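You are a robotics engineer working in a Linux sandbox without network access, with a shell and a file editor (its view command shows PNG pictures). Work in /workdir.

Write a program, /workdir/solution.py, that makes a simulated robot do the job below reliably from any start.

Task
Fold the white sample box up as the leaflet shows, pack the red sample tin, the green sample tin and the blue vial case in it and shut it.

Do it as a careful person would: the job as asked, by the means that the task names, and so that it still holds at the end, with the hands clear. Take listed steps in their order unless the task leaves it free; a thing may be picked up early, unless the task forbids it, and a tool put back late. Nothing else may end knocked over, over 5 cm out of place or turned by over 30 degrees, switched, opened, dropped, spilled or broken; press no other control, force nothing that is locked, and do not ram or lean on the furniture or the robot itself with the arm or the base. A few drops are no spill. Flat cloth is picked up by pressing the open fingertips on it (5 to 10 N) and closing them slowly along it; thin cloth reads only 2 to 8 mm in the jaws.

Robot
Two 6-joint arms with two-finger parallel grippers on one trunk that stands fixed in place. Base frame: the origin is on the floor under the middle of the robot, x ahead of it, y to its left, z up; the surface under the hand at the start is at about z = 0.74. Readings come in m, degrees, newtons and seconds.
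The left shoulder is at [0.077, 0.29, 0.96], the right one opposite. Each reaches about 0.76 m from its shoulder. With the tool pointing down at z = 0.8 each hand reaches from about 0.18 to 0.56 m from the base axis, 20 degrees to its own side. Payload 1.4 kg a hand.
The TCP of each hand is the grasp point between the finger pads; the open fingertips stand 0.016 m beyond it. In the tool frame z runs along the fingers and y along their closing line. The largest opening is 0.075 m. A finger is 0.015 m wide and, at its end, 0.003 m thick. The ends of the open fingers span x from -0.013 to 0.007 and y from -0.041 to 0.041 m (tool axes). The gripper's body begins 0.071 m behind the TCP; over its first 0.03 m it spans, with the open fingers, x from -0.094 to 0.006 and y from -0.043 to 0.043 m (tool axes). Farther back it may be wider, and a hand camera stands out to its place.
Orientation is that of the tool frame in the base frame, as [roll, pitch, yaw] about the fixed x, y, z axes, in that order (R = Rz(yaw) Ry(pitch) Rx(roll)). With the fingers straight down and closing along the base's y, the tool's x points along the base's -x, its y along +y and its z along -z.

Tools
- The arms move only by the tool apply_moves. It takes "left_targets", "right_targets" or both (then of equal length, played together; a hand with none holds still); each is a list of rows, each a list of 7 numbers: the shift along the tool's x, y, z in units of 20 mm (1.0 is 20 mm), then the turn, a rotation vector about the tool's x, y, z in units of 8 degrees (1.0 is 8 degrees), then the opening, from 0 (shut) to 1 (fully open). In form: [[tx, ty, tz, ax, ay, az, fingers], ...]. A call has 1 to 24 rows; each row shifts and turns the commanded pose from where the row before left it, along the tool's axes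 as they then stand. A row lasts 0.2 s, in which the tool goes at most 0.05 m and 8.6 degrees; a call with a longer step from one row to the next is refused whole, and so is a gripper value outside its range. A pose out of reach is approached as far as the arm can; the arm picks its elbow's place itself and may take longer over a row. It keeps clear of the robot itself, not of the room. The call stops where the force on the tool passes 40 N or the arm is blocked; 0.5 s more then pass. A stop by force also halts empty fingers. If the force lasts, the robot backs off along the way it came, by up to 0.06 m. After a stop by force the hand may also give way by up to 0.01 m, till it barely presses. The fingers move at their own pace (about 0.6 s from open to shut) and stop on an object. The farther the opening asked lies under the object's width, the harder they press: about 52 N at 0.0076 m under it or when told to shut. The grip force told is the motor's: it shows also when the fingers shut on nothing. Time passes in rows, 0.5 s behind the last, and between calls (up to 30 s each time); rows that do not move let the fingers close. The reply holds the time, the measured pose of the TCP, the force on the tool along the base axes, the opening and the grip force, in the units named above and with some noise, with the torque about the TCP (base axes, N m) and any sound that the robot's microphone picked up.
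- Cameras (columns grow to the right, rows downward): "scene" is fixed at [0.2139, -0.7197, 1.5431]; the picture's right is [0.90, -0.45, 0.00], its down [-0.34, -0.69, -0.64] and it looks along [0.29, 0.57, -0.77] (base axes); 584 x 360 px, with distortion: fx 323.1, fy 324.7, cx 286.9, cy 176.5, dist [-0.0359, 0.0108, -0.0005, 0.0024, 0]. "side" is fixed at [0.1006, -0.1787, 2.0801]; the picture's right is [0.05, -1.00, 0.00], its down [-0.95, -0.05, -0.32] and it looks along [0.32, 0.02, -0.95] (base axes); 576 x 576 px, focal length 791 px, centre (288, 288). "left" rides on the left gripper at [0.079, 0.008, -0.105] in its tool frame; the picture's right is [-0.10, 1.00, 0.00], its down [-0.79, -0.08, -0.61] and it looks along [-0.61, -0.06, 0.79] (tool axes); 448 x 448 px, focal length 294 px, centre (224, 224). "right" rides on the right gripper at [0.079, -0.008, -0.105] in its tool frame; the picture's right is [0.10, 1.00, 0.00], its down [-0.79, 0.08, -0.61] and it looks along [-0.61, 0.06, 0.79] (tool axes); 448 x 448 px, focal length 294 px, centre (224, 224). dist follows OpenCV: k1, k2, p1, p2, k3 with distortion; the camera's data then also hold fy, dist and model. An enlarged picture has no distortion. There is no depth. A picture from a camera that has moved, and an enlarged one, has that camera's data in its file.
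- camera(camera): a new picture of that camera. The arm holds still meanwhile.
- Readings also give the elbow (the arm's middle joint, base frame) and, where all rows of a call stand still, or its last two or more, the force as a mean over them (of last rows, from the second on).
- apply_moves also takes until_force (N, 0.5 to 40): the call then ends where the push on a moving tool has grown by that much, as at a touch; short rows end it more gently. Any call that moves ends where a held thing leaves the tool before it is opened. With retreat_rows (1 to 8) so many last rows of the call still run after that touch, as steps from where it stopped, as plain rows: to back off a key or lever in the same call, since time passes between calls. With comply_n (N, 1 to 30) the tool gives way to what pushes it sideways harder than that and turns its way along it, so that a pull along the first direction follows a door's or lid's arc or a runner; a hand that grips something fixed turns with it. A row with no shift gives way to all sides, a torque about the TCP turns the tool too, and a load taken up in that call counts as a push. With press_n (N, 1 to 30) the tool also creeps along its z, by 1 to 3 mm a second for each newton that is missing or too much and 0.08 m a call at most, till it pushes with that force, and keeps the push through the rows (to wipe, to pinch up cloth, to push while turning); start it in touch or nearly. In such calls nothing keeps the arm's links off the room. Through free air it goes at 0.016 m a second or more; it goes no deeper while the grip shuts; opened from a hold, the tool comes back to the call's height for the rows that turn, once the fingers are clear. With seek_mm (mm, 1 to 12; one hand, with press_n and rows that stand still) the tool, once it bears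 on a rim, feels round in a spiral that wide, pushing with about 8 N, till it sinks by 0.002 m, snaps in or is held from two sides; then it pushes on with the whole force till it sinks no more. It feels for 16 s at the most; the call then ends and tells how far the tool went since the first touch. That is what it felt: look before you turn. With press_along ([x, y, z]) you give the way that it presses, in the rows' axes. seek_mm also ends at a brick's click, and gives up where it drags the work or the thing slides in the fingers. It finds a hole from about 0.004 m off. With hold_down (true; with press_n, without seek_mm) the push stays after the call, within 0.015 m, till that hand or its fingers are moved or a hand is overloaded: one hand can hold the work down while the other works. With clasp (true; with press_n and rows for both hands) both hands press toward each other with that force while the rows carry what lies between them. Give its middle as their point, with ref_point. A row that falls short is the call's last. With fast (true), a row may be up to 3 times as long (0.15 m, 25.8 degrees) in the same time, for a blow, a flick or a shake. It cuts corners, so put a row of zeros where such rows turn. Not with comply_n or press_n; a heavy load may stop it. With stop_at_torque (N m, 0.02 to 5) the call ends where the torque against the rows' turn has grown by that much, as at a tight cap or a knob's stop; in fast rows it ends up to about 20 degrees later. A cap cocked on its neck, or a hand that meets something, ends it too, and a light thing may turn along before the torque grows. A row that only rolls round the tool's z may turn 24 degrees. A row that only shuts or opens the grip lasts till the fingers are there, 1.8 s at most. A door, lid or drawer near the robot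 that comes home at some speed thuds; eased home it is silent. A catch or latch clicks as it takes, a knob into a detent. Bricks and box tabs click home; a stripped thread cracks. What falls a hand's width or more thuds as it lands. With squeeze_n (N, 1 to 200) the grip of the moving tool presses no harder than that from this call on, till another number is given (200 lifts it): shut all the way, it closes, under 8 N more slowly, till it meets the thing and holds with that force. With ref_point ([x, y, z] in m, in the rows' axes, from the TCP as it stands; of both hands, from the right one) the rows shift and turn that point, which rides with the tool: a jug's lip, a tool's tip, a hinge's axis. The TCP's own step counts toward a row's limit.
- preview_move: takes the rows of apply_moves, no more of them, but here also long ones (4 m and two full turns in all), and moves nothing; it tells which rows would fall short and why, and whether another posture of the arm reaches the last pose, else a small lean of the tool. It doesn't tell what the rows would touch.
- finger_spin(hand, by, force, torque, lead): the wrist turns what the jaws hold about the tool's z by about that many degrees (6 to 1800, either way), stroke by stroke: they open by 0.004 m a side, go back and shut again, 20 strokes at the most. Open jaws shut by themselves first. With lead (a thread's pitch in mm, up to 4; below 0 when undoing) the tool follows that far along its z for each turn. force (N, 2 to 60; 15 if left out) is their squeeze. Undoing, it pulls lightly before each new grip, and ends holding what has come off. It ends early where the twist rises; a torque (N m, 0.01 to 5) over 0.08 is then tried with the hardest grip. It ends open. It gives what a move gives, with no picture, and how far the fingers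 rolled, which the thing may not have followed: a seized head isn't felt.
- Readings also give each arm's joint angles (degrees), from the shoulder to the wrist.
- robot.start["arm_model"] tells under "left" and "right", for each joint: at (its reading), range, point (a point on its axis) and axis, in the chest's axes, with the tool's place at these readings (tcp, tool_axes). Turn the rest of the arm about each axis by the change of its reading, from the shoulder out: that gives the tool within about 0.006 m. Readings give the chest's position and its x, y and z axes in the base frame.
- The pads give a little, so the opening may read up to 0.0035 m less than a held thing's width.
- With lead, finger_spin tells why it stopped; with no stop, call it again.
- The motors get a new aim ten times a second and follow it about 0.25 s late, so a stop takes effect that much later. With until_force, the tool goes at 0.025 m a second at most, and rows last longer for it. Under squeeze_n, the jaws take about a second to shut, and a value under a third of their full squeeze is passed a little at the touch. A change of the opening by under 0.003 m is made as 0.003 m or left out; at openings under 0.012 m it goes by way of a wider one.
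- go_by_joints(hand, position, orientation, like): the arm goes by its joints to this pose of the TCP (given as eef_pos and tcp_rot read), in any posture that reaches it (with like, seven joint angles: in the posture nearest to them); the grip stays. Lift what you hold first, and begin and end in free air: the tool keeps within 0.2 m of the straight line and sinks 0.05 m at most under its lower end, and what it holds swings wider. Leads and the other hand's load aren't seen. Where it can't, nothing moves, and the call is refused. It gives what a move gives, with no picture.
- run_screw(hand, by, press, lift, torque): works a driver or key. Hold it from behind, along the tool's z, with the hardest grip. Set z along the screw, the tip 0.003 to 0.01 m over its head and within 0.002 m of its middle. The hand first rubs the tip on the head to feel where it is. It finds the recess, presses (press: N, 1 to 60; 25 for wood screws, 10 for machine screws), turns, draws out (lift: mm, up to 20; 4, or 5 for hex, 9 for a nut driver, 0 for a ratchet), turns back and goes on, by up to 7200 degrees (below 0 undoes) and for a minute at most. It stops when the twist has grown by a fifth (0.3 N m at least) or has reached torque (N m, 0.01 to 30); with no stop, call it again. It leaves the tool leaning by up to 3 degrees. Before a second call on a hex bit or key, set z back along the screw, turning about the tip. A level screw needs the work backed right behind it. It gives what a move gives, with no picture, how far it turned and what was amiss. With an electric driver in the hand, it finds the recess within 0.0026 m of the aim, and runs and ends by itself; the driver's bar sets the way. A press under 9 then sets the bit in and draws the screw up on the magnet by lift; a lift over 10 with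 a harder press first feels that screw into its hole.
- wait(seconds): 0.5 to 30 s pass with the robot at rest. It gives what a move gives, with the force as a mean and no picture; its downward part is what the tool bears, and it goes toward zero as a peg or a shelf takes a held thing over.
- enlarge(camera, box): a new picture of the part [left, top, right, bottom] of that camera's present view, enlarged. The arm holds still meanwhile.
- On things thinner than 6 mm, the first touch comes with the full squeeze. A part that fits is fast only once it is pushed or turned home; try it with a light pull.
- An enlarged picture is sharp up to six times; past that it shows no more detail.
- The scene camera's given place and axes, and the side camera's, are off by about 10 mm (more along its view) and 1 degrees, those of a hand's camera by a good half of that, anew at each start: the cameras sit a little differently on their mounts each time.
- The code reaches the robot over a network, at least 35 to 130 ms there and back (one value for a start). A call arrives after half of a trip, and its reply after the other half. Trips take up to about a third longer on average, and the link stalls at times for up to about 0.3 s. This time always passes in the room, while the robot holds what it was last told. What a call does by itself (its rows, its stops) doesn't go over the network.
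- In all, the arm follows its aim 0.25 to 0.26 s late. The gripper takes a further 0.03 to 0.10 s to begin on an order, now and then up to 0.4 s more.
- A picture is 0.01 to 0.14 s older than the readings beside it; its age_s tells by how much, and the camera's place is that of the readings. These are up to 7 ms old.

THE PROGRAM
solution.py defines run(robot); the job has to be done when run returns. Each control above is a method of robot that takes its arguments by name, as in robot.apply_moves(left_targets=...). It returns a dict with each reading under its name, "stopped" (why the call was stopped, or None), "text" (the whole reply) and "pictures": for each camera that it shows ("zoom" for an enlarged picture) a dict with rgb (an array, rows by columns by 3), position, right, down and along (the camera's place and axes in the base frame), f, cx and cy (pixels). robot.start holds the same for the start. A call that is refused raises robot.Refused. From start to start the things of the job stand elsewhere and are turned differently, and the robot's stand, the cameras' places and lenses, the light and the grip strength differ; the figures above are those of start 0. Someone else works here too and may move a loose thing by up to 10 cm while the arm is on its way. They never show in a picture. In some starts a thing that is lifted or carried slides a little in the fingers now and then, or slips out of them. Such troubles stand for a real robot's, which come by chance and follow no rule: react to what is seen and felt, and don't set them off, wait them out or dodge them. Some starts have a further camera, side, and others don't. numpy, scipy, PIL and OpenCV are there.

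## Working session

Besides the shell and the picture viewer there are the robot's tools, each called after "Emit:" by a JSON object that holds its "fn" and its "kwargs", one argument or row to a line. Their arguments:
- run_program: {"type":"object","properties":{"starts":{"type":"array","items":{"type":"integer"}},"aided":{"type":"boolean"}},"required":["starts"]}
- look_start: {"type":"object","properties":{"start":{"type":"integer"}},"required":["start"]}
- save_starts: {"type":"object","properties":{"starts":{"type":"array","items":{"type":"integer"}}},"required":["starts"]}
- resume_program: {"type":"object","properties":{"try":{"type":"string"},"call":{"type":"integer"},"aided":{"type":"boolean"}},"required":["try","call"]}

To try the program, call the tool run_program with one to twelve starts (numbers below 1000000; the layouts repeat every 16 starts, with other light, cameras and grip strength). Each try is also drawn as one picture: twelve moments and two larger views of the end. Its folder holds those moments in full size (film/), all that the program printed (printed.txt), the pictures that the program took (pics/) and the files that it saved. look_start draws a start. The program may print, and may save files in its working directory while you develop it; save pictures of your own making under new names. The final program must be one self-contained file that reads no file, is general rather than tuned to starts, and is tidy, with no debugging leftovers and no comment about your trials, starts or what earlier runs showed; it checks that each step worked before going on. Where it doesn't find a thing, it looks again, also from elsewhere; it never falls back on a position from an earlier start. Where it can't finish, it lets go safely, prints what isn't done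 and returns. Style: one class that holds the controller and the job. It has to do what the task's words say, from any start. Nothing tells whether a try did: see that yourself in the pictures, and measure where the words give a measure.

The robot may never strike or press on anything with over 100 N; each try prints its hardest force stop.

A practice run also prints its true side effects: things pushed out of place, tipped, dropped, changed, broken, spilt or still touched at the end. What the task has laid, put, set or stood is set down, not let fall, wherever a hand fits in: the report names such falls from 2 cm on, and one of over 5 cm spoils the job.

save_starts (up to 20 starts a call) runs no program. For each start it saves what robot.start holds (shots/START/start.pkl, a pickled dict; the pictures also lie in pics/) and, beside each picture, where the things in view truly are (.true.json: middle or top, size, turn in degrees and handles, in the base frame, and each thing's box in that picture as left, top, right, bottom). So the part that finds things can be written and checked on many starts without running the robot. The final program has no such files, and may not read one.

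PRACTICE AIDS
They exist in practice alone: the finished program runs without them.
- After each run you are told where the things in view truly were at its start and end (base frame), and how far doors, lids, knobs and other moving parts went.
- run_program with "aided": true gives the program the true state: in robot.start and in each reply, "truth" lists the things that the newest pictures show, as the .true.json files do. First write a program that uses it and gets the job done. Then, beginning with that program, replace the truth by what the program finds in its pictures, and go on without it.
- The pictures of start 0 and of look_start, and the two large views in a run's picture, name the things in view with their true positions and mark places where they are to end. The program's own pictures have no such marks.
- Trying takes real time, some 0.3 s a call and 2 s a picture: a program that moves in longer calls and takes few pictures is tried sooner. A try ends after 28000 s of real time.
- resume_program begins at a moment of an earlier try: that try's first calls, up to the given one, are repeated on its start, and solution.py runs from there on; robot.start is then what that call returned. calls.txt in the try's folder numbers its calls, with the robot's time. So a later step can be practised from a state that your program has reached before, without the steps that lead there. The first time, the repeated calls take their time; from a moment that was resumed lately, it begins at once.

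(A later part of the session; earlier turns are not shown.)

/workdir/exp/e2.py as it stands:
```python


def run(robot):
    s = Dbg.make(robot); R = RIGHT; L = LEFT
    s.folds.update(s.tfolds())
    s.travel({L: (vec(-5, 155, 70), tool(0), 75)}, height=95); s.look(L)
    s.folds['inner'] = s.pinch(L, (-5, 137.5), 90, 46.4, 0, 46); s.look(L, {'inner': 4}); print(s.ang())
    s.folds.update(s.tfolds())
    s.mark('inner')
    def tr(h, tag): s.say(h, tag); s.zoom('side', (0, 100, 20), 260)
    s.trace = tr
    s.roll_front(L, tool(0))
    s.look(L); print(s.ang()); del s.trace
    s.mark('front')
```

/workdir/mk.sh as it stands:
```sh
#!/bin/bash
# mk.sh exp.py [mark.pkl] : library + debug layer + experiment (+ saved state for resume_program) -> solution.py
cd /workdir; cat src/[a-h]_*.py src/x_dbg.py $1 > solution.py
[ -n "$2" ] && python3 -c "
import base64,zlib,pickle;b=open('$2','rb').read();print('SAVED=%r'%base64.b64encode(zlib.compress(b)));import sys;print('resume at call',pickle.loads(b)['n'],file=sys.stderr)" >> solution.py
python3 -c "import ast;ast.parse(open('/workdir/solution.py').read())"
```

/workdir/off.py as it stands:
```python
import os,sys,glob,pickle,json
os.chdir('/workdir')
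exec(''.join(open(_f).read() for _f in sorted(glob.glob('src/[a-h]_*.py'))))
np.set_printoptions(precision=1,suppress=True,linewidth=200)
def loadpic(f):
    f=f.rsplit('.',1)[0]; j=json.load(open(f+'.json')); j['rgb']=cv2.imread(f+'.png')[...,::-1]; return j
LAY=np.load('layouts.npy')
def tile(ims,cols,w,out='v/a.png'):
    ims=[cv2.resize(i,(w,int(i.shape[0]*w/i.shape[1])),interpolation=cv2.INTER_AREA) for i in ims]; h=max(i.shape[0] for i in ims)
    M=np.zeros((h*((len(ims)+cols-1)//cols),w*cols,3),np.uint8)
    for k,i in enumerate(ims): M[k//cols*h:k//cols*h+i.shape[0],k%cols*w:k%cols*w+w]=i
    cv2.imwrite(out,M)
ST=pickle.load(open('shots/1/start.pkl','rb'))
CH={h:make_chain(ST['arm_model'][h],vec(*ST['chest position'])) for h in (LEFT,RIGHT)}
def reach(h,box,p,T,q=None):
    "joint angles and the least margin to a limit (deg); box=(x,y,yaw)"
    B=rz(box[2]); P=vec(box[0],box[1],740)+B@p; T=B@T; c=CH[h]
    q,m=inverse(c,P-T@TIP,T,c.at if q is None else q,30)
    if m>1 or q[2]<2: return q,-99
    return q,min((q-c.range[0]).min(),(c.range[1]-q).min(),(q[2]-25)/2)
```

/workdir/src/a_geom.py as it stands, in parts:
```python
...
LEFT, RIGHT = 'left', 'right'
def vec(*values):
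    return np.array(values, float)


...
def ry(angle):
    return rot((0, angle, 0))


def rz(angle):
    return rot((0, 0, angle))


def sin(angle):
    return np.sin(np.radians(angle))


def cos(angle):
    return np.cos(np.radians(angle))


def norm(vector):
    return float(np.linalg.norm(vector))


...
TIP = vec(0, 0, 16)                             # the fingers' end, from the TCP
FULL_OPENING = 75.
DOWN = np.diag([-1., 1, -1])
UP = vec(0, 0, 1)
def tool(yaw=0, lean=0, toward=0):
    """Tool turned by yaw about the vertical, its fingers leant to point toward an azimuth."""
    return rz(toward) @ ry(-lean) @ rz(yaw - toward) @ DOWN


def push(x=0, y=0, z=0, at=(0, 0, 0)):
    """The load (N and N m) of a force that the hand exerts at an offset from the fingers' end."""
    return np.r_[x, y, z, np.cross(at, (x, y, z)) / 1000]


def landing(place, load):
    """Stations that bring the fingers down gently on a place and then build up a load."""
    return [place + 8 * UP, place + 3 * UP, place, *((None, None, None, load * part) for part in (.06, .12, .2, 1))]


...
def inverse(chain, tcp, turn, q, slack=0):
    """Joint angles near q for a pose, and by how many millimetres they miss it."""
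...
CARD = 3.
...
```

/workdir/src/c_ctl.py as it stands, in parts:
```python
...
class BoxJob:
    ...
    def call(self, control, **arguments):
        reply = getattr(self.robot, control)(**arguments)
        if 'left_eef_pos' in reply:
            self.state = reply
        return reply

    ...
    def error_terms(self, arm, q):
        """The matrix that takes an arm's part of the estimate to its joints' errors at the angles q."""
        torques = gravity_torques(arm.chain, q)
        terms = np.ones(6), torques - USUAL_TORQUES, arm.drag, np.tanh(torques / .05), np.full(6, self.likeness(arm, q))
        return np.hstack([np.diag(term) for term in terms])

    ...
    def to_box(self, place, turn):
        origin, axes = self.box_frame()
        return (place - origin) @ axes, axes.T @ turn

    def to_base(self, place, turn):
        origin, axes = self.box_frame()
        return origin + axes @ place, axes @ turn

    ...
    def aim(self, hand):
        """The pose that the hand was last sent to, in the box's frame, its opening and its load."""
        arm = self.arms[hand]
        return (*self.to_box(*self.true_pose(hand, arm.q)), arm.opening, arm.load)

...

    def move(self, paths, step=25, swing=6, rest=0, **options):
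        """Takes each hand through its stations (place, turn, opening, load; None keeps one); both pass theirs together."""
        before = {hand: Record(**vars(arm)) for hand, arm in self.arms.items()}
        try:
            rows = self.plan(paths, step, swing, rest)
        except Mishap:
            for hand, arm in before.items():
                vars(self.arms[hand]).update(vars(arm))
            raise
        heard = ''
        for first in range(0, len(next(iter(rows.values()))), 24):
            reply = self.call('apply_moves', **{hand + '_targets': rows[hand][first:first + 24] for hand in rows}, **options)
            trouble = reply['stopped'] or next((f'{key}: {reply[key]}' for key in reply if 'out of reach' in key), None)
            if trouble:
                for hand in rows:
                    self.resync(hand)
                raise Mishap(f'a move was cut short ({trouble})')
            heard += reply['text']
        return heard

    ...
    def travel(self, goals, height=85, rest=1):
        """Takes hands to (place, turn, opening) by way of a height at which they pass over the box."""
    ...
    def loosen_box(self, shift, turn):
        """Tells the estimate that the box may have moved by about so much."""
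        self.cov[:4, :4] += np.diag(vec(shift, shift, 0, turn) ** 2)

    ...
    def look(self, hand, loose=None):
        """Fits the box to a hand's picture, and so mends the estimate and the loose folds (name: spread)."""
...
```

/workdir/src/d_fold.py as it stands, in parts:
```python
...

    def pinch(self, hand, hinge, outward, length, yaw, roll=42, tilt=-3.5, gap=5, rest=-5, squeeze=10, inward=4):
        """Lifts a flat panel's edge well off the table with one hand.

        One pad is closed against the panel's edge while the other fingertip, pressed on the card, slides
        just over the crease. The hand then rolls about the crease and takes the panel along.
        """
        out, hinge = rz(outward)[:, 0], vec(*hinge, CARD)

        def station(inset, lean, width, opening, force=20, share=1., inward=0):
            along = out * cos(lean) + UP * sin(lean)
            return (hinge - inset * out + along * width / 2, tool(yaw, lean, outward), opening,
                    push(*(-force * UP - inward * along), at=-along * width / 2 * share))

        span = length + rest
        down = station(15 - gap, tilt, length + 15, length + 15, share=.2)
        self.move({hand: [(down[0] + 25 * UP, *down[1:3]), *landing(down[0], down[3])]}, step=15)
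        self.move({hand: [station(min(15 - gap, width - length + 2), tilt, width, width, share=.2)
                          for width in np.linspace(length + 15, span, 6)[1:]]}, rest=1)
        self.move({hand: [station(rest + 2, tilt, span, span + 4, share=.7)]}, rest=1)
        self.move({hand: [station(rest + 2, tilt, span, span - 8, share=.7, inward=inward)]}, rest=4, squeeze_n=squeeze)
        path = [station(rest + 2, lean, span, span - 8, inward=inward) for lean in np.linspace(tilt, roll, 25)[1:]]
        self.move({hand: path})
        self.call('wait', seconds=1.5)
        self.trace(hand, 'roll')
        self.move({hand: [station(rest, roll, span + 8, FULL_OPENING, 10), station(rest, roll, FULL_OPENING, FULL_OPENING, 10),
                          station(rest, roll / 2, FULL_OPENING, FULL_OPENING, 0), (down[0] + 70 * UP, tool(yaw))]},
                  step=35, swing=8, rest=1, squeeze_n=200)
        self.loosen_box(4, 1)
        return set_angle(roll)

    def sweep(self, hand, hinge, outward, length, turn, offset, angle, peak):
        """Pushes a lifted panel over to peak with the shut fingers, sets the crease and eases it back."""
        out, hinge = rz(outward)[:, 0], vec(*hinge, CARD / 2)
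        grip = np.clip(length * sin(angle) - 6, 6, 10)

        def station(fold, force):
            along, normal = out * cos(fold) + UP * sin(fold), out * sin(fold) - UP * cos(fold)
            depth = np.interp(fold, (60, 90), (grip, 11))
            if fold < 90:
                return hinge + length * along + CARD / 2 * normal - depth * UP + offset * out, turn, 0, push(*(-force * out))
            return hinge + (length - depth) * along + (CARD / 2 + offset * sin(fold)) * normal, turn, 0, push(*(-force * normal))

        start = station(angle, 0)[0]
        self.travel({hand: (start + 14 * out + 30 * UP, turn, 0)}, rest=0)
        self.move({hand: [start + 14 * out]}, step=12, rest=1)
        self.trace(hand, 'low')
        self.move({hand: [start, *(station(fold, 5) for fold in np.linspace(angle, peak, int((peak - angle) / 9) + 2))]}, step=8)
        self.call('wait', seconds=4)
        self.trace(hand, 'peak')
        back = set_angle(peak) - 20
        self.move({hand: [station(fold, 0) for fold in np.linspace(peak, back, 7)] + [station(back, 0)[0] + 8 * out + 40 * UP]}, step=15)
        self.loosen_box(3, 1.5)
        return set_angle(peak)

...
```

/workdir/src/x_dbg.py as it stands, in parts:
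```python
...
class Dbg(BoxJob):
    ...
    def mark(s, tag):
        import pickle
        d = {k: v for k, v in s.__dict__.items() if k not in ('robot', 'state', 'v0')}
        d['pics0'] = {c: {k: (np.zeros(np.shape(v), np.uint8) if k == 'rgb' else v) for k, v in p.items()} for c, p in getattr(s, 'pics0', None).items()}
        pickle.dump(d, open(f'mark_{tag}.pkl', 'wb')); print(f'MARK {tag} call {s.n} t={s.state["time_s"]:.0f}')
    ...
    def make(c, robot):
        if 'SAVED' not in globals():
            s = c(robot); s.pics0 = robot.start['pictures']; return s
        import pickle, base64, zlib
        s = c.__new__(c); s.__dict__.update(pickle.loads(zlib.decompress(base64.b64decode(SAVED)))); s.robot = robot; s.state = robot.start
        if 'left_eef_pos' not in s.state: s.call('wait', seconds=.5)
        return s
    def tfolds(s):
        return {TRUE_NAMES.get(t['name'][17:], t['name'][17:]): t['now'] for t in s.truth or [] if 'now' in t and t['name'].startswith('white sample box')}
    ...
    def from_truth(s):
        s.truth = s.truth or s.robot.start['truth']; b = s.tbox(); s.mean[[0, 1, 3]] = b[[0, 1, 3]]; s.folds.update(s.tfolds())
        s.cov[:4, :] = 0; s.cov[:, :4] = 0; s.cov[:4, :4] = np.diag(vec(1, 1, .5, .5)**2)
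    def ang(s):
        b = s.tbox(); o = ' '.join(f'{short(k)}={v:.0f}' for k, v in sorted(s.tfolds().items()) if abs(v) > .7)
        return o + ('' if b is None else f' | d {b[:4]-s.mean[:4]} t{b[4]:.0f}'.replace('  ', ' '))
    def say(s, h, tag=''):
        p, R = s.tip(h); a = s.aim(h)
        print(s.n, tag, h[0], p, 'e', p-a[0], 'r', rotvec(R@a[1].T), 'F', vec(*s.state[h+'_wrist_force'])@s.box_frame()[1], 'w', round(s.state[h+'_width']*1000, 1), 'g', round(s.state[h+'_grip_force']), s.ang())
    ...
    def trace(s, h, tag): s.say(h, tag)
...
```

```bash
cd /workdir && python3 - <<'EOF'
exec(open('/workdir/off.py').read())
def maxroll(h,box,hinge,outward,length,yaw,skew):
    out=rz(outward)[:,0]; best=-9
    for lean in range(-4,66,2):
        along=out*cos(lean)+UP*sin(lean)
        T=tool(yaw,lean,outward)@ry(skew); p=vec(*hinge,3)+along*length/2
        q,m=reach(h,box,p,T)
        if m<2: break
        best=lean
    return best
for box in ((385,-22,3),(375,0,0),(395,-50,0),(395,-100,0),(395,-140,0)):
    print(box)
    for nm,h,hinge,o,L,yaw in (('innerL',LEFT,(-5,137.5),90,46,0),('innerR',RIGHT,(-5,137.5),90,46,0),('near',RIGHT,(-86.5,-30),180,49,90),('near-',RIGHT,(-86.5,-30),180,49,-90),('far',RIGHT,(86.5,-50),0,49,90),('farL',LEFT,(86.5,50),0,49,-90),('nw',RIGHT,(-82,-220),180,41,90),('fw',RIGHT,(82,-220),0,41,90),('flap',RIGHT,(0,-283),-90,40,0)):
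        print('  ',nm,[maxroll(h,box,hinge,o,L,yaw,sk) for sk in (-30,-20,-10,0,10,20,30)])
print(tool(0)@ry(20))
EOF
```

```text
(385, -22, 3)
   innerL [64, 56, 50, 42, 34, 22, 6]
   innerR [64, 64, -9, -9, -9, -9, -9]
   near [56, 50, 46, 40, 34, 28, 18]
   near- [-9, -9, -9, -9, -9, -9, -9]
   far [64, 64, 64, -9, -9, -9, -9]
   farL [64, 64, 64, -9, -9, -9, -9]
   nw [50, 50, 50, 48, 48, 48, 46]
   fw [64, 64, 64, 64, 64, 64, 64]
   flap [64, 64, 64, 64, 62, 48, 18]
(375, 0, 0)
   innerL [64, 62, 56, 48, 38, 26, 8]
   innerR [64, -9, -9, -9, -9, -9, -9]
   near [60, 54, 48, 40, 34, 24, 12]
   near- [-9, -9, -9, -9, -9, -9, -9]
   far [64, 64, 64, -9, -9, -9, -9]
   farL [64, 64, 64, -9, -9, -9, -9]
   nw [56, 54, 52, 52, 50, 48, 46]
   fw [60, 60, 62, 64, 64, 64, 64]
   flap [64, 64, 64, 64, 60, 48, 30]
(395, -50, 0)
   innerL [62, 54, 46, 36, 26, 12, -9]
   innerR [64, 64, -9, -9, -9, -9, -9]
   near [56, 52, 46, 42, 36, 30, 22]
   near- [-9, -9, -9, -9, -9, -9, 62]
   far [64, 64, 64, 64, -9, -9, -9]
   farL [64, 64, -9, -9, -9, -9, -9]
   nw [50, 50, 50, 50, 50, 48, 48]
   fw [64, 64, 64, 64, 64, 64, 64]
   flap [64, 64, 64, 64, 64, 52, 24]
(395, -100, 0)
   innerL [52, 44, 36, 28, 18, 4, -9]
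   innerR [64, 64, 64, -9, -9, -9, -9]
   near [56, 52, 48, 46, 42, 36, 32]
   near- [-9, -9, -9, -9, 54, 58, 62]
   far [64, 64, 64, 64, 64, -9, -9]
   farL [64, -9, -9, -9, -9, -9, -9]
   nw [46, 48, 50, 50, 52, 52, 52]
   fw [64, 64, 64, 64, 64, 64, 64]
   flap [64, 64, 64, 64, 64, 58, -9]
(395, -140, 0)
   innerL [44, 36, 28, 20, 10, -4, -9]
   innerR [64, 64, 64, 64, -9, -9, -9]
   near [54, 52, 50, 48, 44, 42, 38]
   near- [-9, -9, -9, 50, 54, 56, 60]
   far [64, 64, 64, 64, 64, 64, -9]
   farL [-9, -9, -9, -9, -9, -9, -9]
   nw [-9, 46, 48, 50, 52, 54, 56]
   fw [64, 64, 64, 64, 64, 64, 64]
   flap [64, 64, 64, 64, 64, 64, -9]
[[-0.9  0.  -0.3]
 [ 0.   1.   0. ]
 [ 0.3  0.  -0.9]]
```

```bash
cd /workdir && python3 - <<'EOF'
p='/workdir/src/c_ctl.py'; s=open(p).read()
s=s.replace('''    def move(self, paths, step=25''','''    def leeway(self, hand, *stations):
        """By how many degrees the joints stay within their ranges at the worst of these stations."""
        arm, least = self.arms[hand], np.inf
        for station in stations:
            place, turn = self.to_base(*station[:2])
            q, miss = inverse(arm.chain, place - turn @ TIP, turn, arm.chain.at, 30)
            q = q - self.error_terms(arm, q) @ self.mean[arm.terms]
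            least = min(least, (q - arm.chain.range[0]).min(), (arm.chain.range[1] - q).min(), q[2] / 2 - 14, 40 - 40 * miss)
        return least

    def move(self, paths, step=25''')
open(p,'w').write(s)
p='/workdir/src/d_fold.py'; s=open(p).read()
s=s.replace('''            return (hinge - inset * out + along * width / 2, tool(yaw, lean, outward), opening,
                    push(*(-force * UP - inward * along), at=-along * width / 2 * share))

        span = length + rest
''','''            return (hinge - inset * out + along * width / 2, tool(yaw, lean, outward) @ ry(-skew), opening,
                    push(*(-force * UP - inward * along), at=-along * width / 2 * share))

        span = length + rest
        for skew in (0, 8, 16, 24):
            if self.leeway(hand, station(0, tilt, length + 15, 0), station(0, roll, span, 0)) > 4:
                break
        print('skew', skew)
''')
s=s.replace("(down[0] + 70 * UP, tool(yaw))]","(down[0] + 70 * UP, down[1])]")
open(p,'w').write(s)
EOF
./mk.sh exp/e2.py runs/037_start15/mark_ears.pkl
```

```text
resume at call 91
```

Emit:
{"fn": "resume_program", "kwargs": {
  "try": "037_start15",
  "call": 91,
  "aided": true
}}

```text
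start 15: the program ran to its end; ended at 247 s after 27 calls; force stops 0; side effects: shipper is still touched; picture: runs/039_start15/film.png
truly, at the start (base frame, m): white sample box middle [0.353, -0.045, 0.741], turned -172.0 degrees; red sample tin middle [0.588, 0.24, 0.75], turned 145.0 degrees; white sample box inside top [0.353, -0.047, 0.743], turned -172.0 degrees; green sample tin middle [0.267, 0.242, 0.75], turned -108.0 degrees; blue vial case middle [0.358, 0.295, 0.75], turned -3.0 degrees; white sample box right side middle [0.243, -0.061, 0.741], turned to 0.0 degrees (shut 90.0, open 0.0); white sample box right front ear middle [0.228, 0.045, 0.741], turned to -0.0 degrees (shut 90.0, open 0.0); white sample box front wall middle [0.338, 0.06, 0.741], turned to -0.0 degrees (shut 90.0, open 0.0); white sample box wall top middle [0.334, 0.088, 0.741], turned to -0.0 degrees (shut 90.0, open 0.0); white sample box inner wall middle [0.33, 0.115, 0.741], turned to 0.0 degrees (shut 90.0, open 0.0); white sample box right back ear middle [0.258, -0.166, 0.741], turned to 0.0 degrees (shut 90.0, open 0.0); white sample box back wall middle [0.368, -0.15, 0.741], turned to -0.0 degrees (shut 90.0, open 0.0); white sample box left side middle [0.463, -0.029, 0.741], turned to 0.0 degrees (shut 90.0, open 0.0); white sample box left front ear middle [0.447, 0.077, 0.741], turned to -0.0 degrees (shut 90.0, open 0.0); white sample box left back ear middle [0.478, -0.134, 0.741], turned to 0.0 degrees (shut 90.0, open 0.0); white sample box right lid wing middle [0.283, -0.268, 0.741], turned to 0.0 degrees (shut 90.0, open 0.0)
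truly, at the end (base frame, m): white sample box middle [0.384, -0.022, 0.741], turned -177.0 degrees; red sample tin middle [0.588, 0.24, 0.75], turned 145.0 degrees; white sample box inside top [0.385, -0.024, 0.743], turned -177.0 degrees; green sample tin middle [0.267, 0.242, 0.75], turned -108.0 degrees; blue vial case middle [0.358, 0.295, 0.75], turned -3.0 degrees; white sample box inner wall middle [0.379, 0.081, 0.806], turned to 67.5 degrees (shut 90.0, open 0.0); white sample box back wall middle [0.39, -0.129, 0.741], turned to 0.2 degrees (shut 90.0, open 0.0); white sample box right back ear middle [0.324, -0.11, 0.77], turned to 77.9 degrees (shut 90.0, open 0.0); white sample box wall top middle [0.378, 0.092, 0.783], turned to 1.5 degrees (shut 90.0, open 0.0); white sample box left back ear middle [0.454, -0.103, 0.771], turned to 77.3 degrees (shut 90.0, open 0.0); white sample box front wall middle [0.379, 0.074, 0.761], turned to 51.4 degrees (shut 90.0, open 0.0); white sample box right side middle [0.293, -0.027, 0.766], turned to 79.3 degrees (shut 90.0, open 0.0); white sample box left front ear middle [0.443, 0.064, 0.771], turned to 80.8 degrees (shut 90.0, open 0.0); white sample box left side middle [0.476, -0.018, 0.766], turned to 78.5 degrees (shut 90.0, open 0.0); white sample box right front ear middle [0.317, 0.058, 0.771], turned to 79.0 degrees (shut 90.0, open 0.0); white sample box lid middle [0.395, -0.229, 0.742], turned to -0.2 degrees (shut 90.0, open 0.0)
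truly, parts that move: white sample box right side turns from 90 (shut) to 0 (open) degrees: 0 at the start, 0 to 83 on the way, 79.3 at the end; white sample box right front ear turns from 90 (shut) to 0 (open) degrees: -0 at the start, -0 to 94.8 on the way, 79 at the end; white sample box front wall turns from 90 (shut) to 0 (open) degrees: -0 at the start, -0.2 to 91.1 on the way, 51.4 at the end; white sample box wall top turns from 90 (shut) to 0 (open) degrees: -0 at the start, -0.7 to 12.9 on the way, 1.5 at the end; white sample box inner wall turns from 90 (shut) to 0 (open) degrees: 0 at the start, 0 to 118.8 on the way, 67.5 at the end; white sample box right back ear turns from 90 (shut) to 0 (open) degrees: 0 at the start, 0 to 77.9 on the way, 77.9 at the end; white sample box back wall turns from 90 (shut) to 0 (open) degrees: -0 at the start, -0 to 0.2 on the way, 0.2 at the end; white sample box left side turns from 90 (shut) to 0 (open) degrees: 0 at the start, 0 to 83.7 on the way, 78.5 at the end
93 look l ok 93 / 117 dp [0.1 1.  0.6] dr [-0.4  0.1  0.1] 
skew 8
   MSG 98 the left forearm leant on something, up to 12 N
   MSG 99 the left forearm leant on something, up to 9 N
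99 roll l [ -5.4 151.9  20.2] e [-0.3 -3.   2.3] r [-2.9  1.2  2.9] F [-3.9  9.7 20.1] w 36.1 g 10 fbe=77 ffe=103 fs=84 inner=41 nbe=78 nfe=78 ns=79 top=5 | d [ 4.7 3.3 -0.6 1. ] t0
   MSG 100 the left forearm leant on something, up to 8 N
101 look l ok 96 / 126 dp [ 0.1 -1.2  0.7] dr [-0.3 -0.1 -0.1] inner=18
fbe=77 ffe=81 fs=78 inner=18 nbe=78 nfe=78 ns=79 | d [ 2.8 3.1 -0.7 0.9] t0
MARK inner call 101 t=224
104 half l [  2.  135.9  80. ] e [2.  2.1 2. ] r [-0.2 -0.1 -0.1] F [-4.   5.1  2. ] w 34.2 g 0 fbe=77 ffe=81 fs=78 front=41 inner=45 nbe=78 nfe=78 ns=79 top=13 | d [ 2.8 3.1 -0.7 0.9] t0
106 over l [ 1.3 70.5 67.6] e [1.3 0.2 8.7] r [-1.   0.1  0.1] F [-4.6  5.3  5.1] w 58.1 g 0 fbe=77 ffe=93 fs=77 front=91 inner=62 nbe=78 nfe=95 ns=77 top=12 | d [ 2.8 3.1 -0.7 0.9] t0
108 down l [ 1.8 65.7 56.6] e [ 1.8 -0.7 17. ] r [-1.4 -0.2  0.3] F [ 0.7  1.7 12.2] w 51.7 g 0 fbe=77 ffe=92 fs=78 front=91 inner=82 nbe=78 nfe=94 ns=78 top=7 | d [ 2.8 3.1 -0.7 0.9] t0
110 down l [ 1.6 62.7 51.9] e [ 2.4 -4.1 28. ] r [-1.9 -0.2  0.1] F [ 0.   0.6 15.6] w 36.1 g 8 fbe=77 ffe=91 fs=79 front=91 inner=90 nbe=78 nfe=93 ns=79 top=7 | d [ 2.8 3.1 -0.7 0.9] t0
112 down l [ 0.7 70.5 49.6] e [ 0.7 -7.7 35.1] r [-3.1  0.4 -0.6] F [ 2.   1.1 13.6] w 19.0 g 44 fbe=77 ffe=90 fs=80 front=90 inner=103 nbe=78 nfe=90 ns=80 top=4 | d [ 2.8 3.1 -0.7 0.9] t0
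114 squeezed l [ 0.8 74.3 49.5] e [ 0.8 -3.8 35. ] r [-2.5  0.5 -0.6] F [ 0.6  1.6 13.8] w 11.0 g 51 fbe=77 ffe=90 fs=83 front=90 inner=119 nbe=78 nfe=90 ns=83 top=3 | d [ 2.8 3.1 -0.7 0.9] t0
118 look l BAD 56 / 115 dp [-0.   0.1 -0. ] dr [ 0. -0. -0.] 
fbe=77 ffe=81 fs=78 front=51 inner=68 nbe=78 nfe=79 ns=79 top=2 | d [ 2.8 3.1 -0.7 0.9] t0
MARK front call 118 t=247
```

```bash
cd /workdir
cat > exp/e3.py <<'EOF'


def run(robot):
    s = Dbg.make(robot); R = RIGHT; L = LEFT
    out, hinge, turn, offset = rz(180)[:, 0], vec(-86.5, -35, 1.5), tool(80, 10, 0), 4
    def station(fold, force, depth=9):
        along, normal = out * cos(fold) + UP * sin(fold), out * sin(fold) - UP * cos(fold)
        return hinge + (49.3 - depth) * along + (CARD / 2 + offset * sin(fold)) * normal, turn, 0, push(*(-force * normal))
    s.travel({R: (station(70, 0)[0] + 10*out, turn, 0)})
    for peak, force, hold in ((142, 5, 6), (142, 5, 1), (150, 12, 5), (160, 18, 5), (170, 24, 5)):
        s.move({R: [station(f, 5) for f in np.linspace(80, 140, 7)] + [station(peak, force)]}, step=8)
        s.call('wait', seconds=hold); s.say(R, f'peak {peak} {force}')
        s.move({R: [station(f, 0) for f in np.linspace(140, 65, 7)]}, step=12, rest=2); s.say(R, 'back')
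    s.call('wait', seconds=20); s.say(R, 'later')
EOF
./mk.sh exp/e3.py runs/024_start15/mark_sides.pkl
```

```text
resume at call 47
```

Emit:
{"fn": "resume_program", "kwargs": {
  "try": "024_start15",
  "call": 47,
  "aided": true
}}

```text
start 15: the program ran to its end; ended at 167 s after 17 calls; force stops 0; side effects: shipper is still touched; shipper right side is still touched; picture: runs/040_start15/film.png
truly, at the start (base frame, m): white sample box middle [0.353, -0.045, 0.741], turned -172.0 degrees; red sample tin middle [0.588, 0.24, 0.75], turned 145.0 degrees; white sample box inside top [0.353, -0.047, 0.743], turned -172.0 degrees; green sample tin middle [0.267, 0.242, 0.75], turned -108.0 degrees; blue vial case middle [0.358, 0.295, 0.75], turned -3.0 degrees; white sample box right side middle [0.243, -0.061, 0.741], turned to 0.0 degrees (shut 90.0, open 0.0); white sample box right front ear middle [0.228, 0.045, 0.741], turned to -0.0 degrees (shut 90.0, open 0.0); white sample box front wall middle [0.338, 0.06, 0.741], turned to -0.0 degrees (shut 90.0, open 0.0); white sample box wall top middle [0.334, 0.088, 0.741], turned to -0.0 degrees (shut 90.0, open 0.0); white sample box inner wall middle [0.33, 0.115, 0.741], turned to 0.0 degrees (shut 90.0, open 0.0); white sample box right back ear middle [0.258, -0.166, 0.741], turned to 0.0 degrees (shut 90.0, open 0.0); white sample box back wall middle [0.368, -0.15, 0.741], turned to -0.0 degrees (shut 90.0, open 0.0); white sample box left side middle [0.463, -0.029, 0.741], turned to 0.0 degrees (shut 90.0, open 0.0); white sample box left front ear middle [0.447, 0.077, 0.741], turned to -0.0 degrees (shut 90.0, open 0.0); white sample box left back ear middle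 [0.478, -0.134, 0.741], turned to 0.0 degrees (shut 90.0, open 0.0); white sample box right lid wing middle [0.283, -0.268, 0.741], turned to 0.0 degrees (shut 90.0, open 0.0)
truly, at the end (base frame, m): white sample box middle [0.388, -0.046, 0.741], turned -177.0 degrees; red sample tin middle [0.588, 0.24, 0.75], turned 145.0 degrees; white sample box inside top [0.389, -0.048, 0.743], turned -177.0 degrees; green sample tin middle [0.267, 0.242, 0.75], turned -108.0 degrees; blue vial case middle [0.358, 0.295, 0.75], turned -3.0 degrees; white sample box front wall middle [0.383, 0.06, 0.742], turned to 0.1 degrees (shut 90.0, open 0.0); white sample box right side middle [0.288, -0.051, 0.762], turned to 55.3 degrees (shut 90.0, open 0.0); white sample box wall top middle [0.382, 0.088, 0.742], turned to -0.0 degrees (shut 90.0, open 0.0); white sample box right back ear middle [0.293, -0.157, 0.761], turned to -0.8 degrees (shut 90.0, open 0.0); white sample box inner wall middle [0.38, 0.115, 0.742], turned to -0.0 degrees (shut 90.0, open 0.0); white sample box left front ear middle [0.475, 0.066, 0.765], turned to -1.2 degrees (shut 90.0, open 0.0); white sample box right front ear middle [0.282, 0.056, 0.761], turned to -0.8 degrees (shut 90.0, open 0.0); white sample box left side middle [0.48, -0.042, 0.766], turned to 78.0 degrees (shut 90.0, open 0.0); white sample box back wall middle [0.394, -0.152, 0.742], turned to 0.1 degrees (shut 90.0, open 0.0); white sample box right lid wing middle [0.298, -0.261, 0.742], turned to 0.0 degrees (shut 90.0, open 0.0); white sample box left back ear middle [0.486, -0.147, 0.765], turned to -1.2 degrees (shut 90.0, open 0.0)
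truly, parts that move: white sample box right side turns from 90 (shut) to 0 (open) degrees: 0 at the start, 0 to 78.9 on the way, 55.3 at the end; white sample box right front ear turns from 90 (shut) to 0 (open) degrees: -0 at the start, -0.9 to -0 on the way, -0.8 at the end; white sample box front wall turns from 90 (shut) to 0 (open) degrees: -0 at the start, -0 to 0.1 on the way, 0.1 at the end; white sample box wall top turns from 90 (shut) to 0 (open) degrees: -0 at the start, -0 to -0 on the way, -0 at the end; white sample box inner wall turns from 90 (shut) to 0 (open) degrees: 0 at the start, 0 to 0 on the way, -0 at the end; white sample box right back ear turns from 90 (shut) to 0 (open) degrees: 0 at the start, -0.9 to 0 on the way, -0.8 at the end; white sample box back wall turns from 90 (shut) to 0 (open) degrees: -0 at the start, -0 to 0.1 on the way, 0.1 at the end; white sample box left side turns from 90 (shut) to 0 (open) degrees: 0 at the start, 0 to 78.1 on the way, 78 at the end
50 peak 142 5 r [-44.  -30.7  27.3] e [13.2  4.3 -2.2] r [ 1.3 -2.8 -0.1] F [-2.6 -2.3  1.3] w 0.0 g 36 fbe=-1 ffe=-1 fs=78 nbe=-1 nfe=-1 ns=79 | d [ 4.  2.8 -0.5 1.3] t0
51 back r [-104.6  -36.6   36. ] e [ 3.5 -1.6  0.1] r [-0.5 -1.   0.1] F [ 2.7  2.6 -1.4] w 0.0 g 37 ffe=-1 fs=78 nbe=-1 nfe=-1 ns=56 | d [ 4.  2.8 -0.5 1.3] t0
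53 peak 142 5 r [-44.9 -30.8  26.6] e [12.3  4.2 -2.8] r [ 1.1 -2.7  0.1] F [-3.5 -2.4  1. ] w 0.0 g 37 fbe=-1 ffe=-1 fs=78 nbe=-1 nfe=-1 ns=63 | d [ 4.  2.8 -0.5 1.3] t0
54 back r [-105.5  -36.4   37.2] e [ 2.7 -1.4  1.4] r [-0.4 -0.8 -0.1] F [ 3.3  1.8 -0.4] w 0.0 g 37 fbe=-1 ffe=-1 fs=78 nbe=-1 nfe=-1 ns=56 | d [ 4.  2.8 -0.5 1.3] t0
56 peak 150 12 r [-31.2 -26.3  14.8] e [22.1  8.7 -9.9] r [ 2.1 -4.   0.1] F [-1.9 -0.3  2.3] w 0.0 g 37 fbe=-1 ffe=-1 fs=78 nbe=-1 nfe=-1 ns=63 | d [ 4.  2.8 -0.5 1.3] t0
57 back r [-105.5  -36.3   36.4] e [ 2.7 -1.3  0.5] r [-0.2 -0.8  0.2] F [ 4.1  2.8 -0.5] w 0.0 g 37 fbe=-1 ffe=-1 fs=78 nbe=-1 nfe=-1 ns=55 | d [ 4.  2.8 -0.5 1.3] t0
59 peak 160 18 r [-43.  -33.6   1.1] e [  6.6   1.4 -16.9] r [ 1.1 -1.2 -0.2] F [-5.1 -2.6  4.8] w 0.0 g 37 fbe=-1 ffe=-1 fs=78 nbe=-1 nfe=-1 ns=63 | d [ 4.  2.8 -0.5 1.3] t0
60 back r [-105.6  -36.9   36.2] e [ 2.5 -1.9  0.4] r [-0.5 -0.5  0.1] F [ 4.   1.7 -1.3] w 0.0 g 37 ffe=-1 fs=78 nbe=-1 nfe=-1 ns=55 | d [ 4.  2.8 -0.5 1.3] t0
62 peak 170 24 r [-55.1 -35.5  -1.3] e [ -7.9  -0.5 -11.9] r [0.5 1.7 0. ] F [-6.  -1.7 19.6] w 0.0 g 37 fbe=-1 ffe=-1 fs=78 nbe=-1 nfe=-1 ns=63 | d [ 5.  2.8 -0.5 1.3] t0
63 back r [-105.3  -36.7   36.6] e [ 2.9 -1.7  0.7] r [-0.4 -0.9  0.1] F [ 4.6  2.1 -1.4] w 0.0 g 37 ffe=-1 fs=78 nbe=-1 nfe=-1 ns=55 | d [ 5.  2.8 -0.5 1.3] t0
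64 later r [-105.7  -36.4   36.8] e [ 2.5 -1.4  0.9] r [-0.2 -1.1  0.2] F [3.3 1.6 0.2] w 0.0 g 37 fbe=-1 ffe=-1 fs=78 nbe=-1 nfe=-1 ns=55 | d [ 4.  2.8 -0.5 1.3] t0
```

```bash
cd /workdir && cat > exp/e3.py <<'EOF'


def run(robot):
    s = Dbg.make(robot); R = RIGHT; L = LEFT
    out, hinge, turn, offset = rz(180)[:, 0], vec(-86.5, -35, 1.5), tool(80, 10, 0), 4
    def station(fold, force, depth=12):
        along, normal = out * cos(fold) + UP * sin(fold), out * sin(fold) - UP * cos(fold)
        return hinge + (49.3 - depth) * along + (CARD / 2 + offset * sin(fold)) * normal, turn, 0, push(*(-force * normal))
    s.travel({R: (station(70, 0)[0] + 10*out, turn, 0)}); s.say(R, 'start')
    s.move({R: [station(80, 0)]}, step=8); s.say(R, '80')
    s.move({R: [station(95, 1)]}, step=8); s.say(R, '95')
    for peak, force, hold in ((142, 5, 6), (142, 5, 1), (150, 12, 5), (160, 18, 5), (170, 24, 5)):
        s.move({R: [station(f, (f-80)/12) for f in np.linspace(80, 140, 7)] + [station(peak, force)]}, step=8)
        s.call('wait', seconds=hold); s.say(R, f'peak {peak} {force}')
        s.move({R: [station(f, 0) for f in np.linspace(140, 65, 7)]}, step=12, rest=2); s.say(R, 'back')
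    s.call('wait', seconds=20); s.say(R, 'later')
EOF
./mk.sh exp/e3.py runs/024_start15/mark_sides.pkl
```

```text
resume at call 47
```

Emit:
{"fn": "resume_program", "kwargs": {
  "try": "024_start15",
  "call": 47,
  "aided": true
}}

```text
start 15: the program ran to its end; ended at 169 s after 19 calls; force stops 0; side effects: shipper is still touched; picture: runs/041_start15/film.png
truly, at the start (base frame, m): white sample box middle [0.353, -0.045, 0.741], turned -172.0 degrees; red sample tin middle [0.588, 0.24, 0.75], turned 145.0 degrees; white sample box inside top [0.353, -0.047, 0.743], turned -172.0 degrees; green sample tin middle [0.267, 0.242, 0.75], turned -108.0 degrees; blue vial case middle [0.358, 0.295, 0.75], turned -3.0 degrees; white sample box right side middle [0.243, -0.061, 0.741], turned to 0.0 degrees (shut 90.0, open 0.0); white sample box right front ear middle [0.228, 0.045, 0.741], turned to -0.0 degrees (shut 90.0, open 0.0); white sample box front wall middle [0.338, 0.06, 0.741], turned to -0.0 degrees (shut 90.0, open 0.0); white sample box wall top middle [0.334, 0.088, 0.741], turned to -0.0 degrees (shut 90.0, open 0.0); white sample box inner wall middle [0.33, 0.115, 0.741], turned to 0.0 degrees (shut 90.0, open 0.0); white sample box right back ear middle [0.258, -0.166, 0.741], turned to 0.0 degrees (shut 90.0, open 0.0); white sample box back wall middle [0.368, -0.15, 0.741], turned to -0.0 degrees (shut 90.0, open 0.0); white sample box left side middle [0.463, -0.029, 0.741], turned to 0.0 degrees (shut 90.0, open 0.0); white sample box left front ear middle [0.447, 0.077, 0.741], turned to -0.0 degrees (shut 90.0, open 0.0); white sample box left back ear middle [0.478, -0.134, 0.741], turned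 to 0.0 degrees (shut 90.0, open 0.0); white sample box right lid wing middle [0.283, -0.268, 0.741], turned to 0.0 degrees (shut 90.0, open 0.0)
truly, at the end (base frame, m): white sample box middle [0.389, -0.046, 0.741], turned -177.0 degrees; red sample tin middle [0.588, 0.24, 0.75], turned 145.0 degrees; white sample box inside top [0.389, -0.048, 0.743], turned -177.0 degrees; green sample tin middle [0.267, 0.242, 0.75], turned -108.0 degrees; blue vial case middle [0.358, 0.295, 0.75], turned -3.0 degrees; white sample box front wall middle [0.383, 0.06, 0.742], turned to 0.1 degrees (shut 90.0, open 0.0); white sample box right side middle [0.306, -0.051, 0.766], turned to 96.5 degrees (shut 90.0, open 0.0); white sample box wall top middle [0.382, 0.088, 0.742], turned to -0.0 degrees (shut 90.0, open 0.0); white sample box right back ear middle [0.292, -0.149, 0.768], turned to -44.8 degrees (shut 90.0, open 0.0); white sample box inner wall middle [0.38, 0.115, 0.742], turned to -0.0 degrees (shut 90.0, open 0.0); white sample box left front ear middle [0.475, 0.066, 0.765], turned to -1.2 degrees (shut 90.0, open 0.0); white sample box right front ear middle [0.28, 0.047, 0.768], turned to -44.8 degrees (shut 90.0, open 0.0); white sample box left side middle [0.481, -0.041, 0.766], turned to 78.0 degrees (shut 90.0, open 0.0); white sample box back wall middle [0.395, -0.152, 0.742], turned to 0.1 degrees (shut 90.0, open 0.0); white sample box right lid wing middle [0.3, -0.262, 0.742], turned to 0.0 degrees (shut 90.0, open 0.0); white sample box left back ear middle [0.487, -0.147, 0.765], turned to -1.2 degrees (shut 90.0, open 0.0)
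truly, parts that move: white sample box right side turns from 90 (shut) to 0 (open) degrees: 0 at the start, 0 to 161.6 on the way, 96.5 at the end; white sample box right front ear turns from 90 (shut) to 0 (open) degrees: -0 at the start, -78.9 to -0 on the way, -44.8 at the end; white sample box front wall turns from 90 (shut) to 0 (open) degrees: -0 at the start, -0 to 0.1 on the way, 0.1 at the end; white sample box wall top turns from 90 (shut) to 0 (open) degrees: -0 at the start, -0 to -0 on the way, -0 at the end; white sample box inner wall turns from 90 (shut) to 0 (open) degrees: 0 at the start, 0 to 0 on the way, -0 at the end; white sample box right back ear turns from 90 (shut) to 0 (open) degrees: 0 at the start, -78.9 to 0 on the way, -44.8 at the end; white sample box back wall turns from 90 (shut) to 0 (open) degrees: -0 at the start, -0 to 0.2 on the way, 0.1 at the end; white sample box left side turns from 90 (shut) to 0 (open) degrees: 0 at the start, 0 to 78.1 on the way, 78 at the end
48 start r [-115.9  -36.4   33.6] e [-1.7 -1.4 -1.1] r [-0.3  0.1 -0.2] F [ 0.6 -0.5  2.2] w 0.0 g 37 fbe=-1 ffe=-1 fs=78 nbe=-1 nfe=-1 ns=79 | d [ 4.  2.8 -0.5 1.3] t0
49 80 r [-99.8 -34.   37.9] e [-1.6  1.1  0.6] r [ 0.1 -0.1 -0.1] F [-3.2 -2.2 -0.1] w 0.0 g 37 fbe=-1 ffe=-1 fs=78 nbe=-1 nfe=-1 ns=80 | d [ 4.  2.8 -0.5 1.3] t0
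50 95 r [-91.3 -35.4  38.5] e [-2.5 -0.4 -0.6] r [-0.1  0.3  0.3] F [-3.5 -2.7  0.3] w 0.0 g 36 fbe=-1 ffe=-1 fs=78 nbe=-1 nfe=-1 ns=89 | d [ 4.  2.8 -0.5 1.3] t0
52 peak 142 5 r [-60.2 -36.8  26.6] e [-0.6 -1.8 -1. ] r [-0.6  0.2  0.2] F [-7.3 -3.   5.5] w 0.0 g 37 fbe=-1 ffe=-1 fs=78 nbe=-5 nfe=-5 ns=137 | d [ 5.  2.8 -0.5 1.3] t0
53 back r [-107.6  -35.6   32.7] e [-0.6 -0.6 -0.4] r [-0.1  0.3 -0. ] F [ 2.9  2.  -1.3] w 0.0 g 36 fbe=-1 ffe=-1 fs=78 nbe=-1 nfe=-1 ns=81 | d [ 5.  2.8 -0.5 1.3] t0
55 peak 142 5 r [-60.1 -34.5  26.5] e [-0.5  0.5 -1.1] r [ 0.  -0.2  0.3] F [-7.2 -2.7  4.9] w 0.0 g 37 fbe=-1 ffe=-1 fs=78 nbe=-4 nfe=-4 ns=137 | d [ 5.  2.8 -0.5 1.3] t0
56 back r [-108.5  -35.8   31.9] e [-1.6 -0.8 -1.2] r [-0.   0.3 -0. ] F [ 2.8  3.1 -2.1] w 0.0 g 37 fbe=-1 ffe=-1 fs=78 nbe=-1 nfe=-1 ns=81 | d [ 5.  2.8 -0.5 1.3] t0
58 peak 150 12 r [-55.7 -36.1  21.2] e [ 0.2 -1.1 -2. ] r [-0.3  0.   0.3] F [-8.  -1.4  9.2] w 0.0 g 36 fbe=-1 ffe=-1 fs=78 nbe=-26 nfe=-26 ns=146 | d [ 5.  2.8 -0.5 1.3] t0
59 back r [-108.   -36.2   32.2] e [-1.1 -1.2 -0.9] r [-0.   0.2  0.1] F [ 2.8  2.4 -1.5] w 0.0 g 37 fbe=-1 ffe=-1 fs=78 nbe=-11 nfe=-11 ns=86 | d [ 5.  2.8 -0.5 1.3] t0
61 peak 160 18 r [-51.4 -33.6  11.8] e [ 1.   1.4 -5.2] r [0.1 0.1 0.3] F [-7.1 -1.6 15.8] w 0.0 g 36 fbe=-1 ffe=-1 fs=78 nbe=-76 nfe=-76 ns=160 | d [ 5.  2.8 -0.5 1.3] t0
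62 back r [-107.5  -36.1   32.1] e [-0.6 -1.1 -1. ] r [-0.   0.2  0.2] F [ 2.4  2.4 -0.6] w 0.0 g 37 fbe=-1 ffe=-1 fs=78 nbe=-41 nfe=-41 ns=94 | d [ 5.  2.8 -0.5 1.3] t0
64 peak 170 24 r [-51.5 -31.8   9.5] e [-1.3  3.2 -0.6] r [0.2 0.  0.2] F [-9.  -0.7 28.4] w 0.0 g 36 fbe=-1 ffe=-1 fs=78 nbe=-79 nfe=-79 ns=162 | d [ 5.  2.8 -0.5 1.3] t0
65 back r [-108.7  -35.6   32.6] e [-1.8 -0.6 -0.5] r [0.2 0.2 0.2] F [ 2.4  1.5 -1. ] w 0.0 g 36 fbe=-1 ffe=-1 fs=78 nbe=-45 nfe=-45 ns=96 | d [ 5.  2.8 -0.5 1.3] t0
66 later r [-109.5  -35.8   32.8] e [-2.6 -0.8 -0.3] r [0.1 0.1 0.3] F [ 2.6  2.2 -1.8] w 0.0 g 37 fbe=-1 ffe=-1 fs=78 nbe=-45 nfe=-45 ns=96 | d [ 5.  2.8 -0.5 1.3] t0
```

```bash
cd /workdir
python3 - <<'EOF'
p='/workdir/src/d_fold.py'; s=open(p).read()
a=s.index('    def pinch'); b=s.index('    def sweep')
s=s[:a]+'''    def crease(self, hand, hinge, outward, length, yaw, roll):
        """Describes a crease for a hand that is to roll about it, leant along it as far as the arm needs."""
        crease = Record(hinge=vec(*hinge, CARD), out=rz(outward)[:, 0], outward=outward, length=length, yaw=yaw)
        for crease.skew in (0, 8, 16, 24, 30):
            if self.leeway(hand, self.astride(crease, 0, -4, length + 15), self.astride(crease, 10, roll, 3),
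                           self.astride(crease, 20, min(roll, 45), length)) > 4:
                break
        print('skew', crease.skew)
        return crease

    @staticmethod
    def astride(crease, inset, lean, width, opening=None, force=20, share=1., inward=0):
        """The station with one fingertip pressed on the card, inset from a crease, and the other beyond the panel."""
        along = crease.out * cos(lean) + UP * sin(lean)
        return (crease.hinge - inset * crease.out + along * width / 2, tool(crease.yaw, lean, crease.outward) @ ry(-crease.skew),
                width if opening is None else opening, push(*(-force * UP - inward * along), at=-along * width / 2 * share))

    def pinch(self, hand, crease, roll=46):
        """Lifts a flat panel's edge well off the table with one hand.

        One pad is closed against the panel's edge while the other fingertip, pressed on the card, slides
        just over the crease. The hand then rolls about the crease and takes the panel along.
        """
        tilt, length, span = -3.5, crease.length, crease.length - 5
        down = self.astride(crease, 10, tilt, length + 15, share=.2)
        self.travel({hand: (down[0] + 60 * UP, down[1], FULL_OPENING)})
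        self.look(hand)
        self.move({hand: [(down[0] + 25 * UP, *down[1:3]), *landing(down[0], down[3])]}, step=15)
        self.move({hand: [self.astride(crease, min(10, width - length + 2), tilt, width, share=.2)
                          for width in np.linspace(length + 15, span, 6)[1:]]}, rest=1)
        self.move({hand: [self.astride(crease, -3, tilt, span, span + 4, share=.7)]}, rest=1)
        self.move({hand: [self.astride(crease, -3, tilt, span, span - 8, share=.7, inward=4)]}, rest=4, squeeze_n=10)
        self.move({hand: [self.astride(crease, -3, lean, span, span - 8, inward=4) for lean in np.linspace(tilt, roll, 25)[1:]]})
        self.call('wait', seconds=1.5)
        self.trace(hand, 'roll')
        held = self.state[hand + '_grip_force'] > 4
        self.move({hand: [self.astride(crease, -5, roll, span + 8, FULL_OPENING, 10), self.astride(crease, 5, roll, FULL_OPENING, force=10),
                          self.astride(crease, 5, roll, FULL_OPENING, force=0)]}, step=35, squeeze_n=200)
        self.loosen_box(3, 1)
        return held

    def raise_panel(self, hand, crease, angle, peak):
        """Takes a panel that stands at a low angle between the jaws, folds it to peak and brings it upright, still held."""
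        inset, length, roll = 22, crease.length, 45
        down = self.astride(crease, inset, -3, FULL_OPENING, force=18, share=.5)
        self.move({hand: [(self.aim(hand)[0] + 12 * UP, None, FULL_OPENING), (down[0] + 25 * UP, down[1]),
                          *landing(down[0], down[3])]}, step=15, swing=8, rest=1)
        self.trace(hand, 'astride')
        path = []
        for lean in np.linspace(-3, roll, 13):
            height = length * sin(angle) + 3 + inset * sin(lean)
            path.append(self.astride(crease, inset, lean, inset * cos(lean) + np.sqrt(length ** 2 - height ** 2) - 1, force=18))
        self.move({hand: path}, squeeze_n=20)
        self.trace(hand, 'rolled')
        self.move({hand: [self.astride(crease, np.interp(width, (3, 25), (9, inset)), roll, width, force=15)
                          for width in np.linspace(path[-1][2], 3, 12)[1:]]})
        self.trace(hand, 'closed')
        self.move({hand: [(None, None, 0)]}, rest=3, squeeze_n=50)
        self.trace(hand, 'clamped')
        self.move({hand: [self.clamped(crease, fold) for fold in np.linspace(90 + roll, peak, 4)]})
        self.call('wait', seconds=4)
        self.trace(hand, 'peak')
        self.move({hand: [self.clamped(crease, fold, force) for fold, force in zip(np.linspace(peak, 88, 9), np.linspace(10, 0, 9))]}, swing=8, rest=1)
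        self.trace(hand, 'upright')

    def clamped(self, crease, fold, force=10):
        """The station of a hand that holds a panel by its faces."""
        return (crease.hinge + (8 * sin(fold) - CARD / 2) * UP + 8 * cos(fold) * crease.out,
                self.astride(crease, 0, fold - 90, 0)[1], 0, push(z=-force))

    def let_go(self, hand):
        self.move({hand: [(None, None, 25), (None, None, 25), (None, None, 25), self.aim(hand)[0] + 80 * UP]}, rest=1)

    def carry(self, hand, *goals):
        """Slides the box through goals (x, y, yaw in the base frame) by the wall that the hand holds."""
        place, turn = self.aim(hand)[:2]
        start, poses = self.mean[[0, 1, 3]], []
        for goal in goals:
            count = int(max(norm(goal[:2] - start[:2]) / 15, abs(goal[2] - start[2]) / 3)) + 1
            poses, start = [*poses, *np.linspace(start, goal, count + 1)[1:]], goal
        self.move({hand: [self.to_box(vec(x, y, self.mean[2]) + rz(yaw) @ (place + 2 * UP), rz(yaw) @ turn) for x, y, yaw in poses]}, rest=2)
        self.mean[[0, 1, 3]] = goals[-1]
        self.loosen_box(5, 2)

'''+s[b:]
open(p,'w').write(s)
EOF
cat > exp/f1.py <<'EOF'


def run(robot):
    s = Dbg.make(robot); R = RIGHT; L = LEFT
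    s.from_truth(); y0 = s.mean[3]
    s.travel({L: (s.to_box(vec(330, 300, 900), DOWN)[0], tool(-y0), 75), R: (vec(-20, -40, 80), tool(-y0), 75)}, rest=3); s.look(R)
    c = s.crease(R, (-86.5, -30), 180, 49.3, 90, 58)
    print(s.pinch(R, c)); s.mark('pinched')
    s.raise_panel(R, c, 18, 148)
    s.carry(R, vec(390, -50, 0)); s.say(R, 'carried'); s.let_go(R); s.look(R, {'near side': 3}); s.folds.update(s.tfolds()); s.look(R); s.mark('near')
    c = s.crease(R, (86.5, -50), 0, 49.3, 90, 58)
    print(s.pinch(R, c))
    s.raise_panel(R, c, 18, 148); s.let_go(R); s.folds.update(s.tfolds()); s.look(R); print(s.ang()); s.mark('far')
EOF
./mk.sh exp/f1.py
```

```text
(no output)
```

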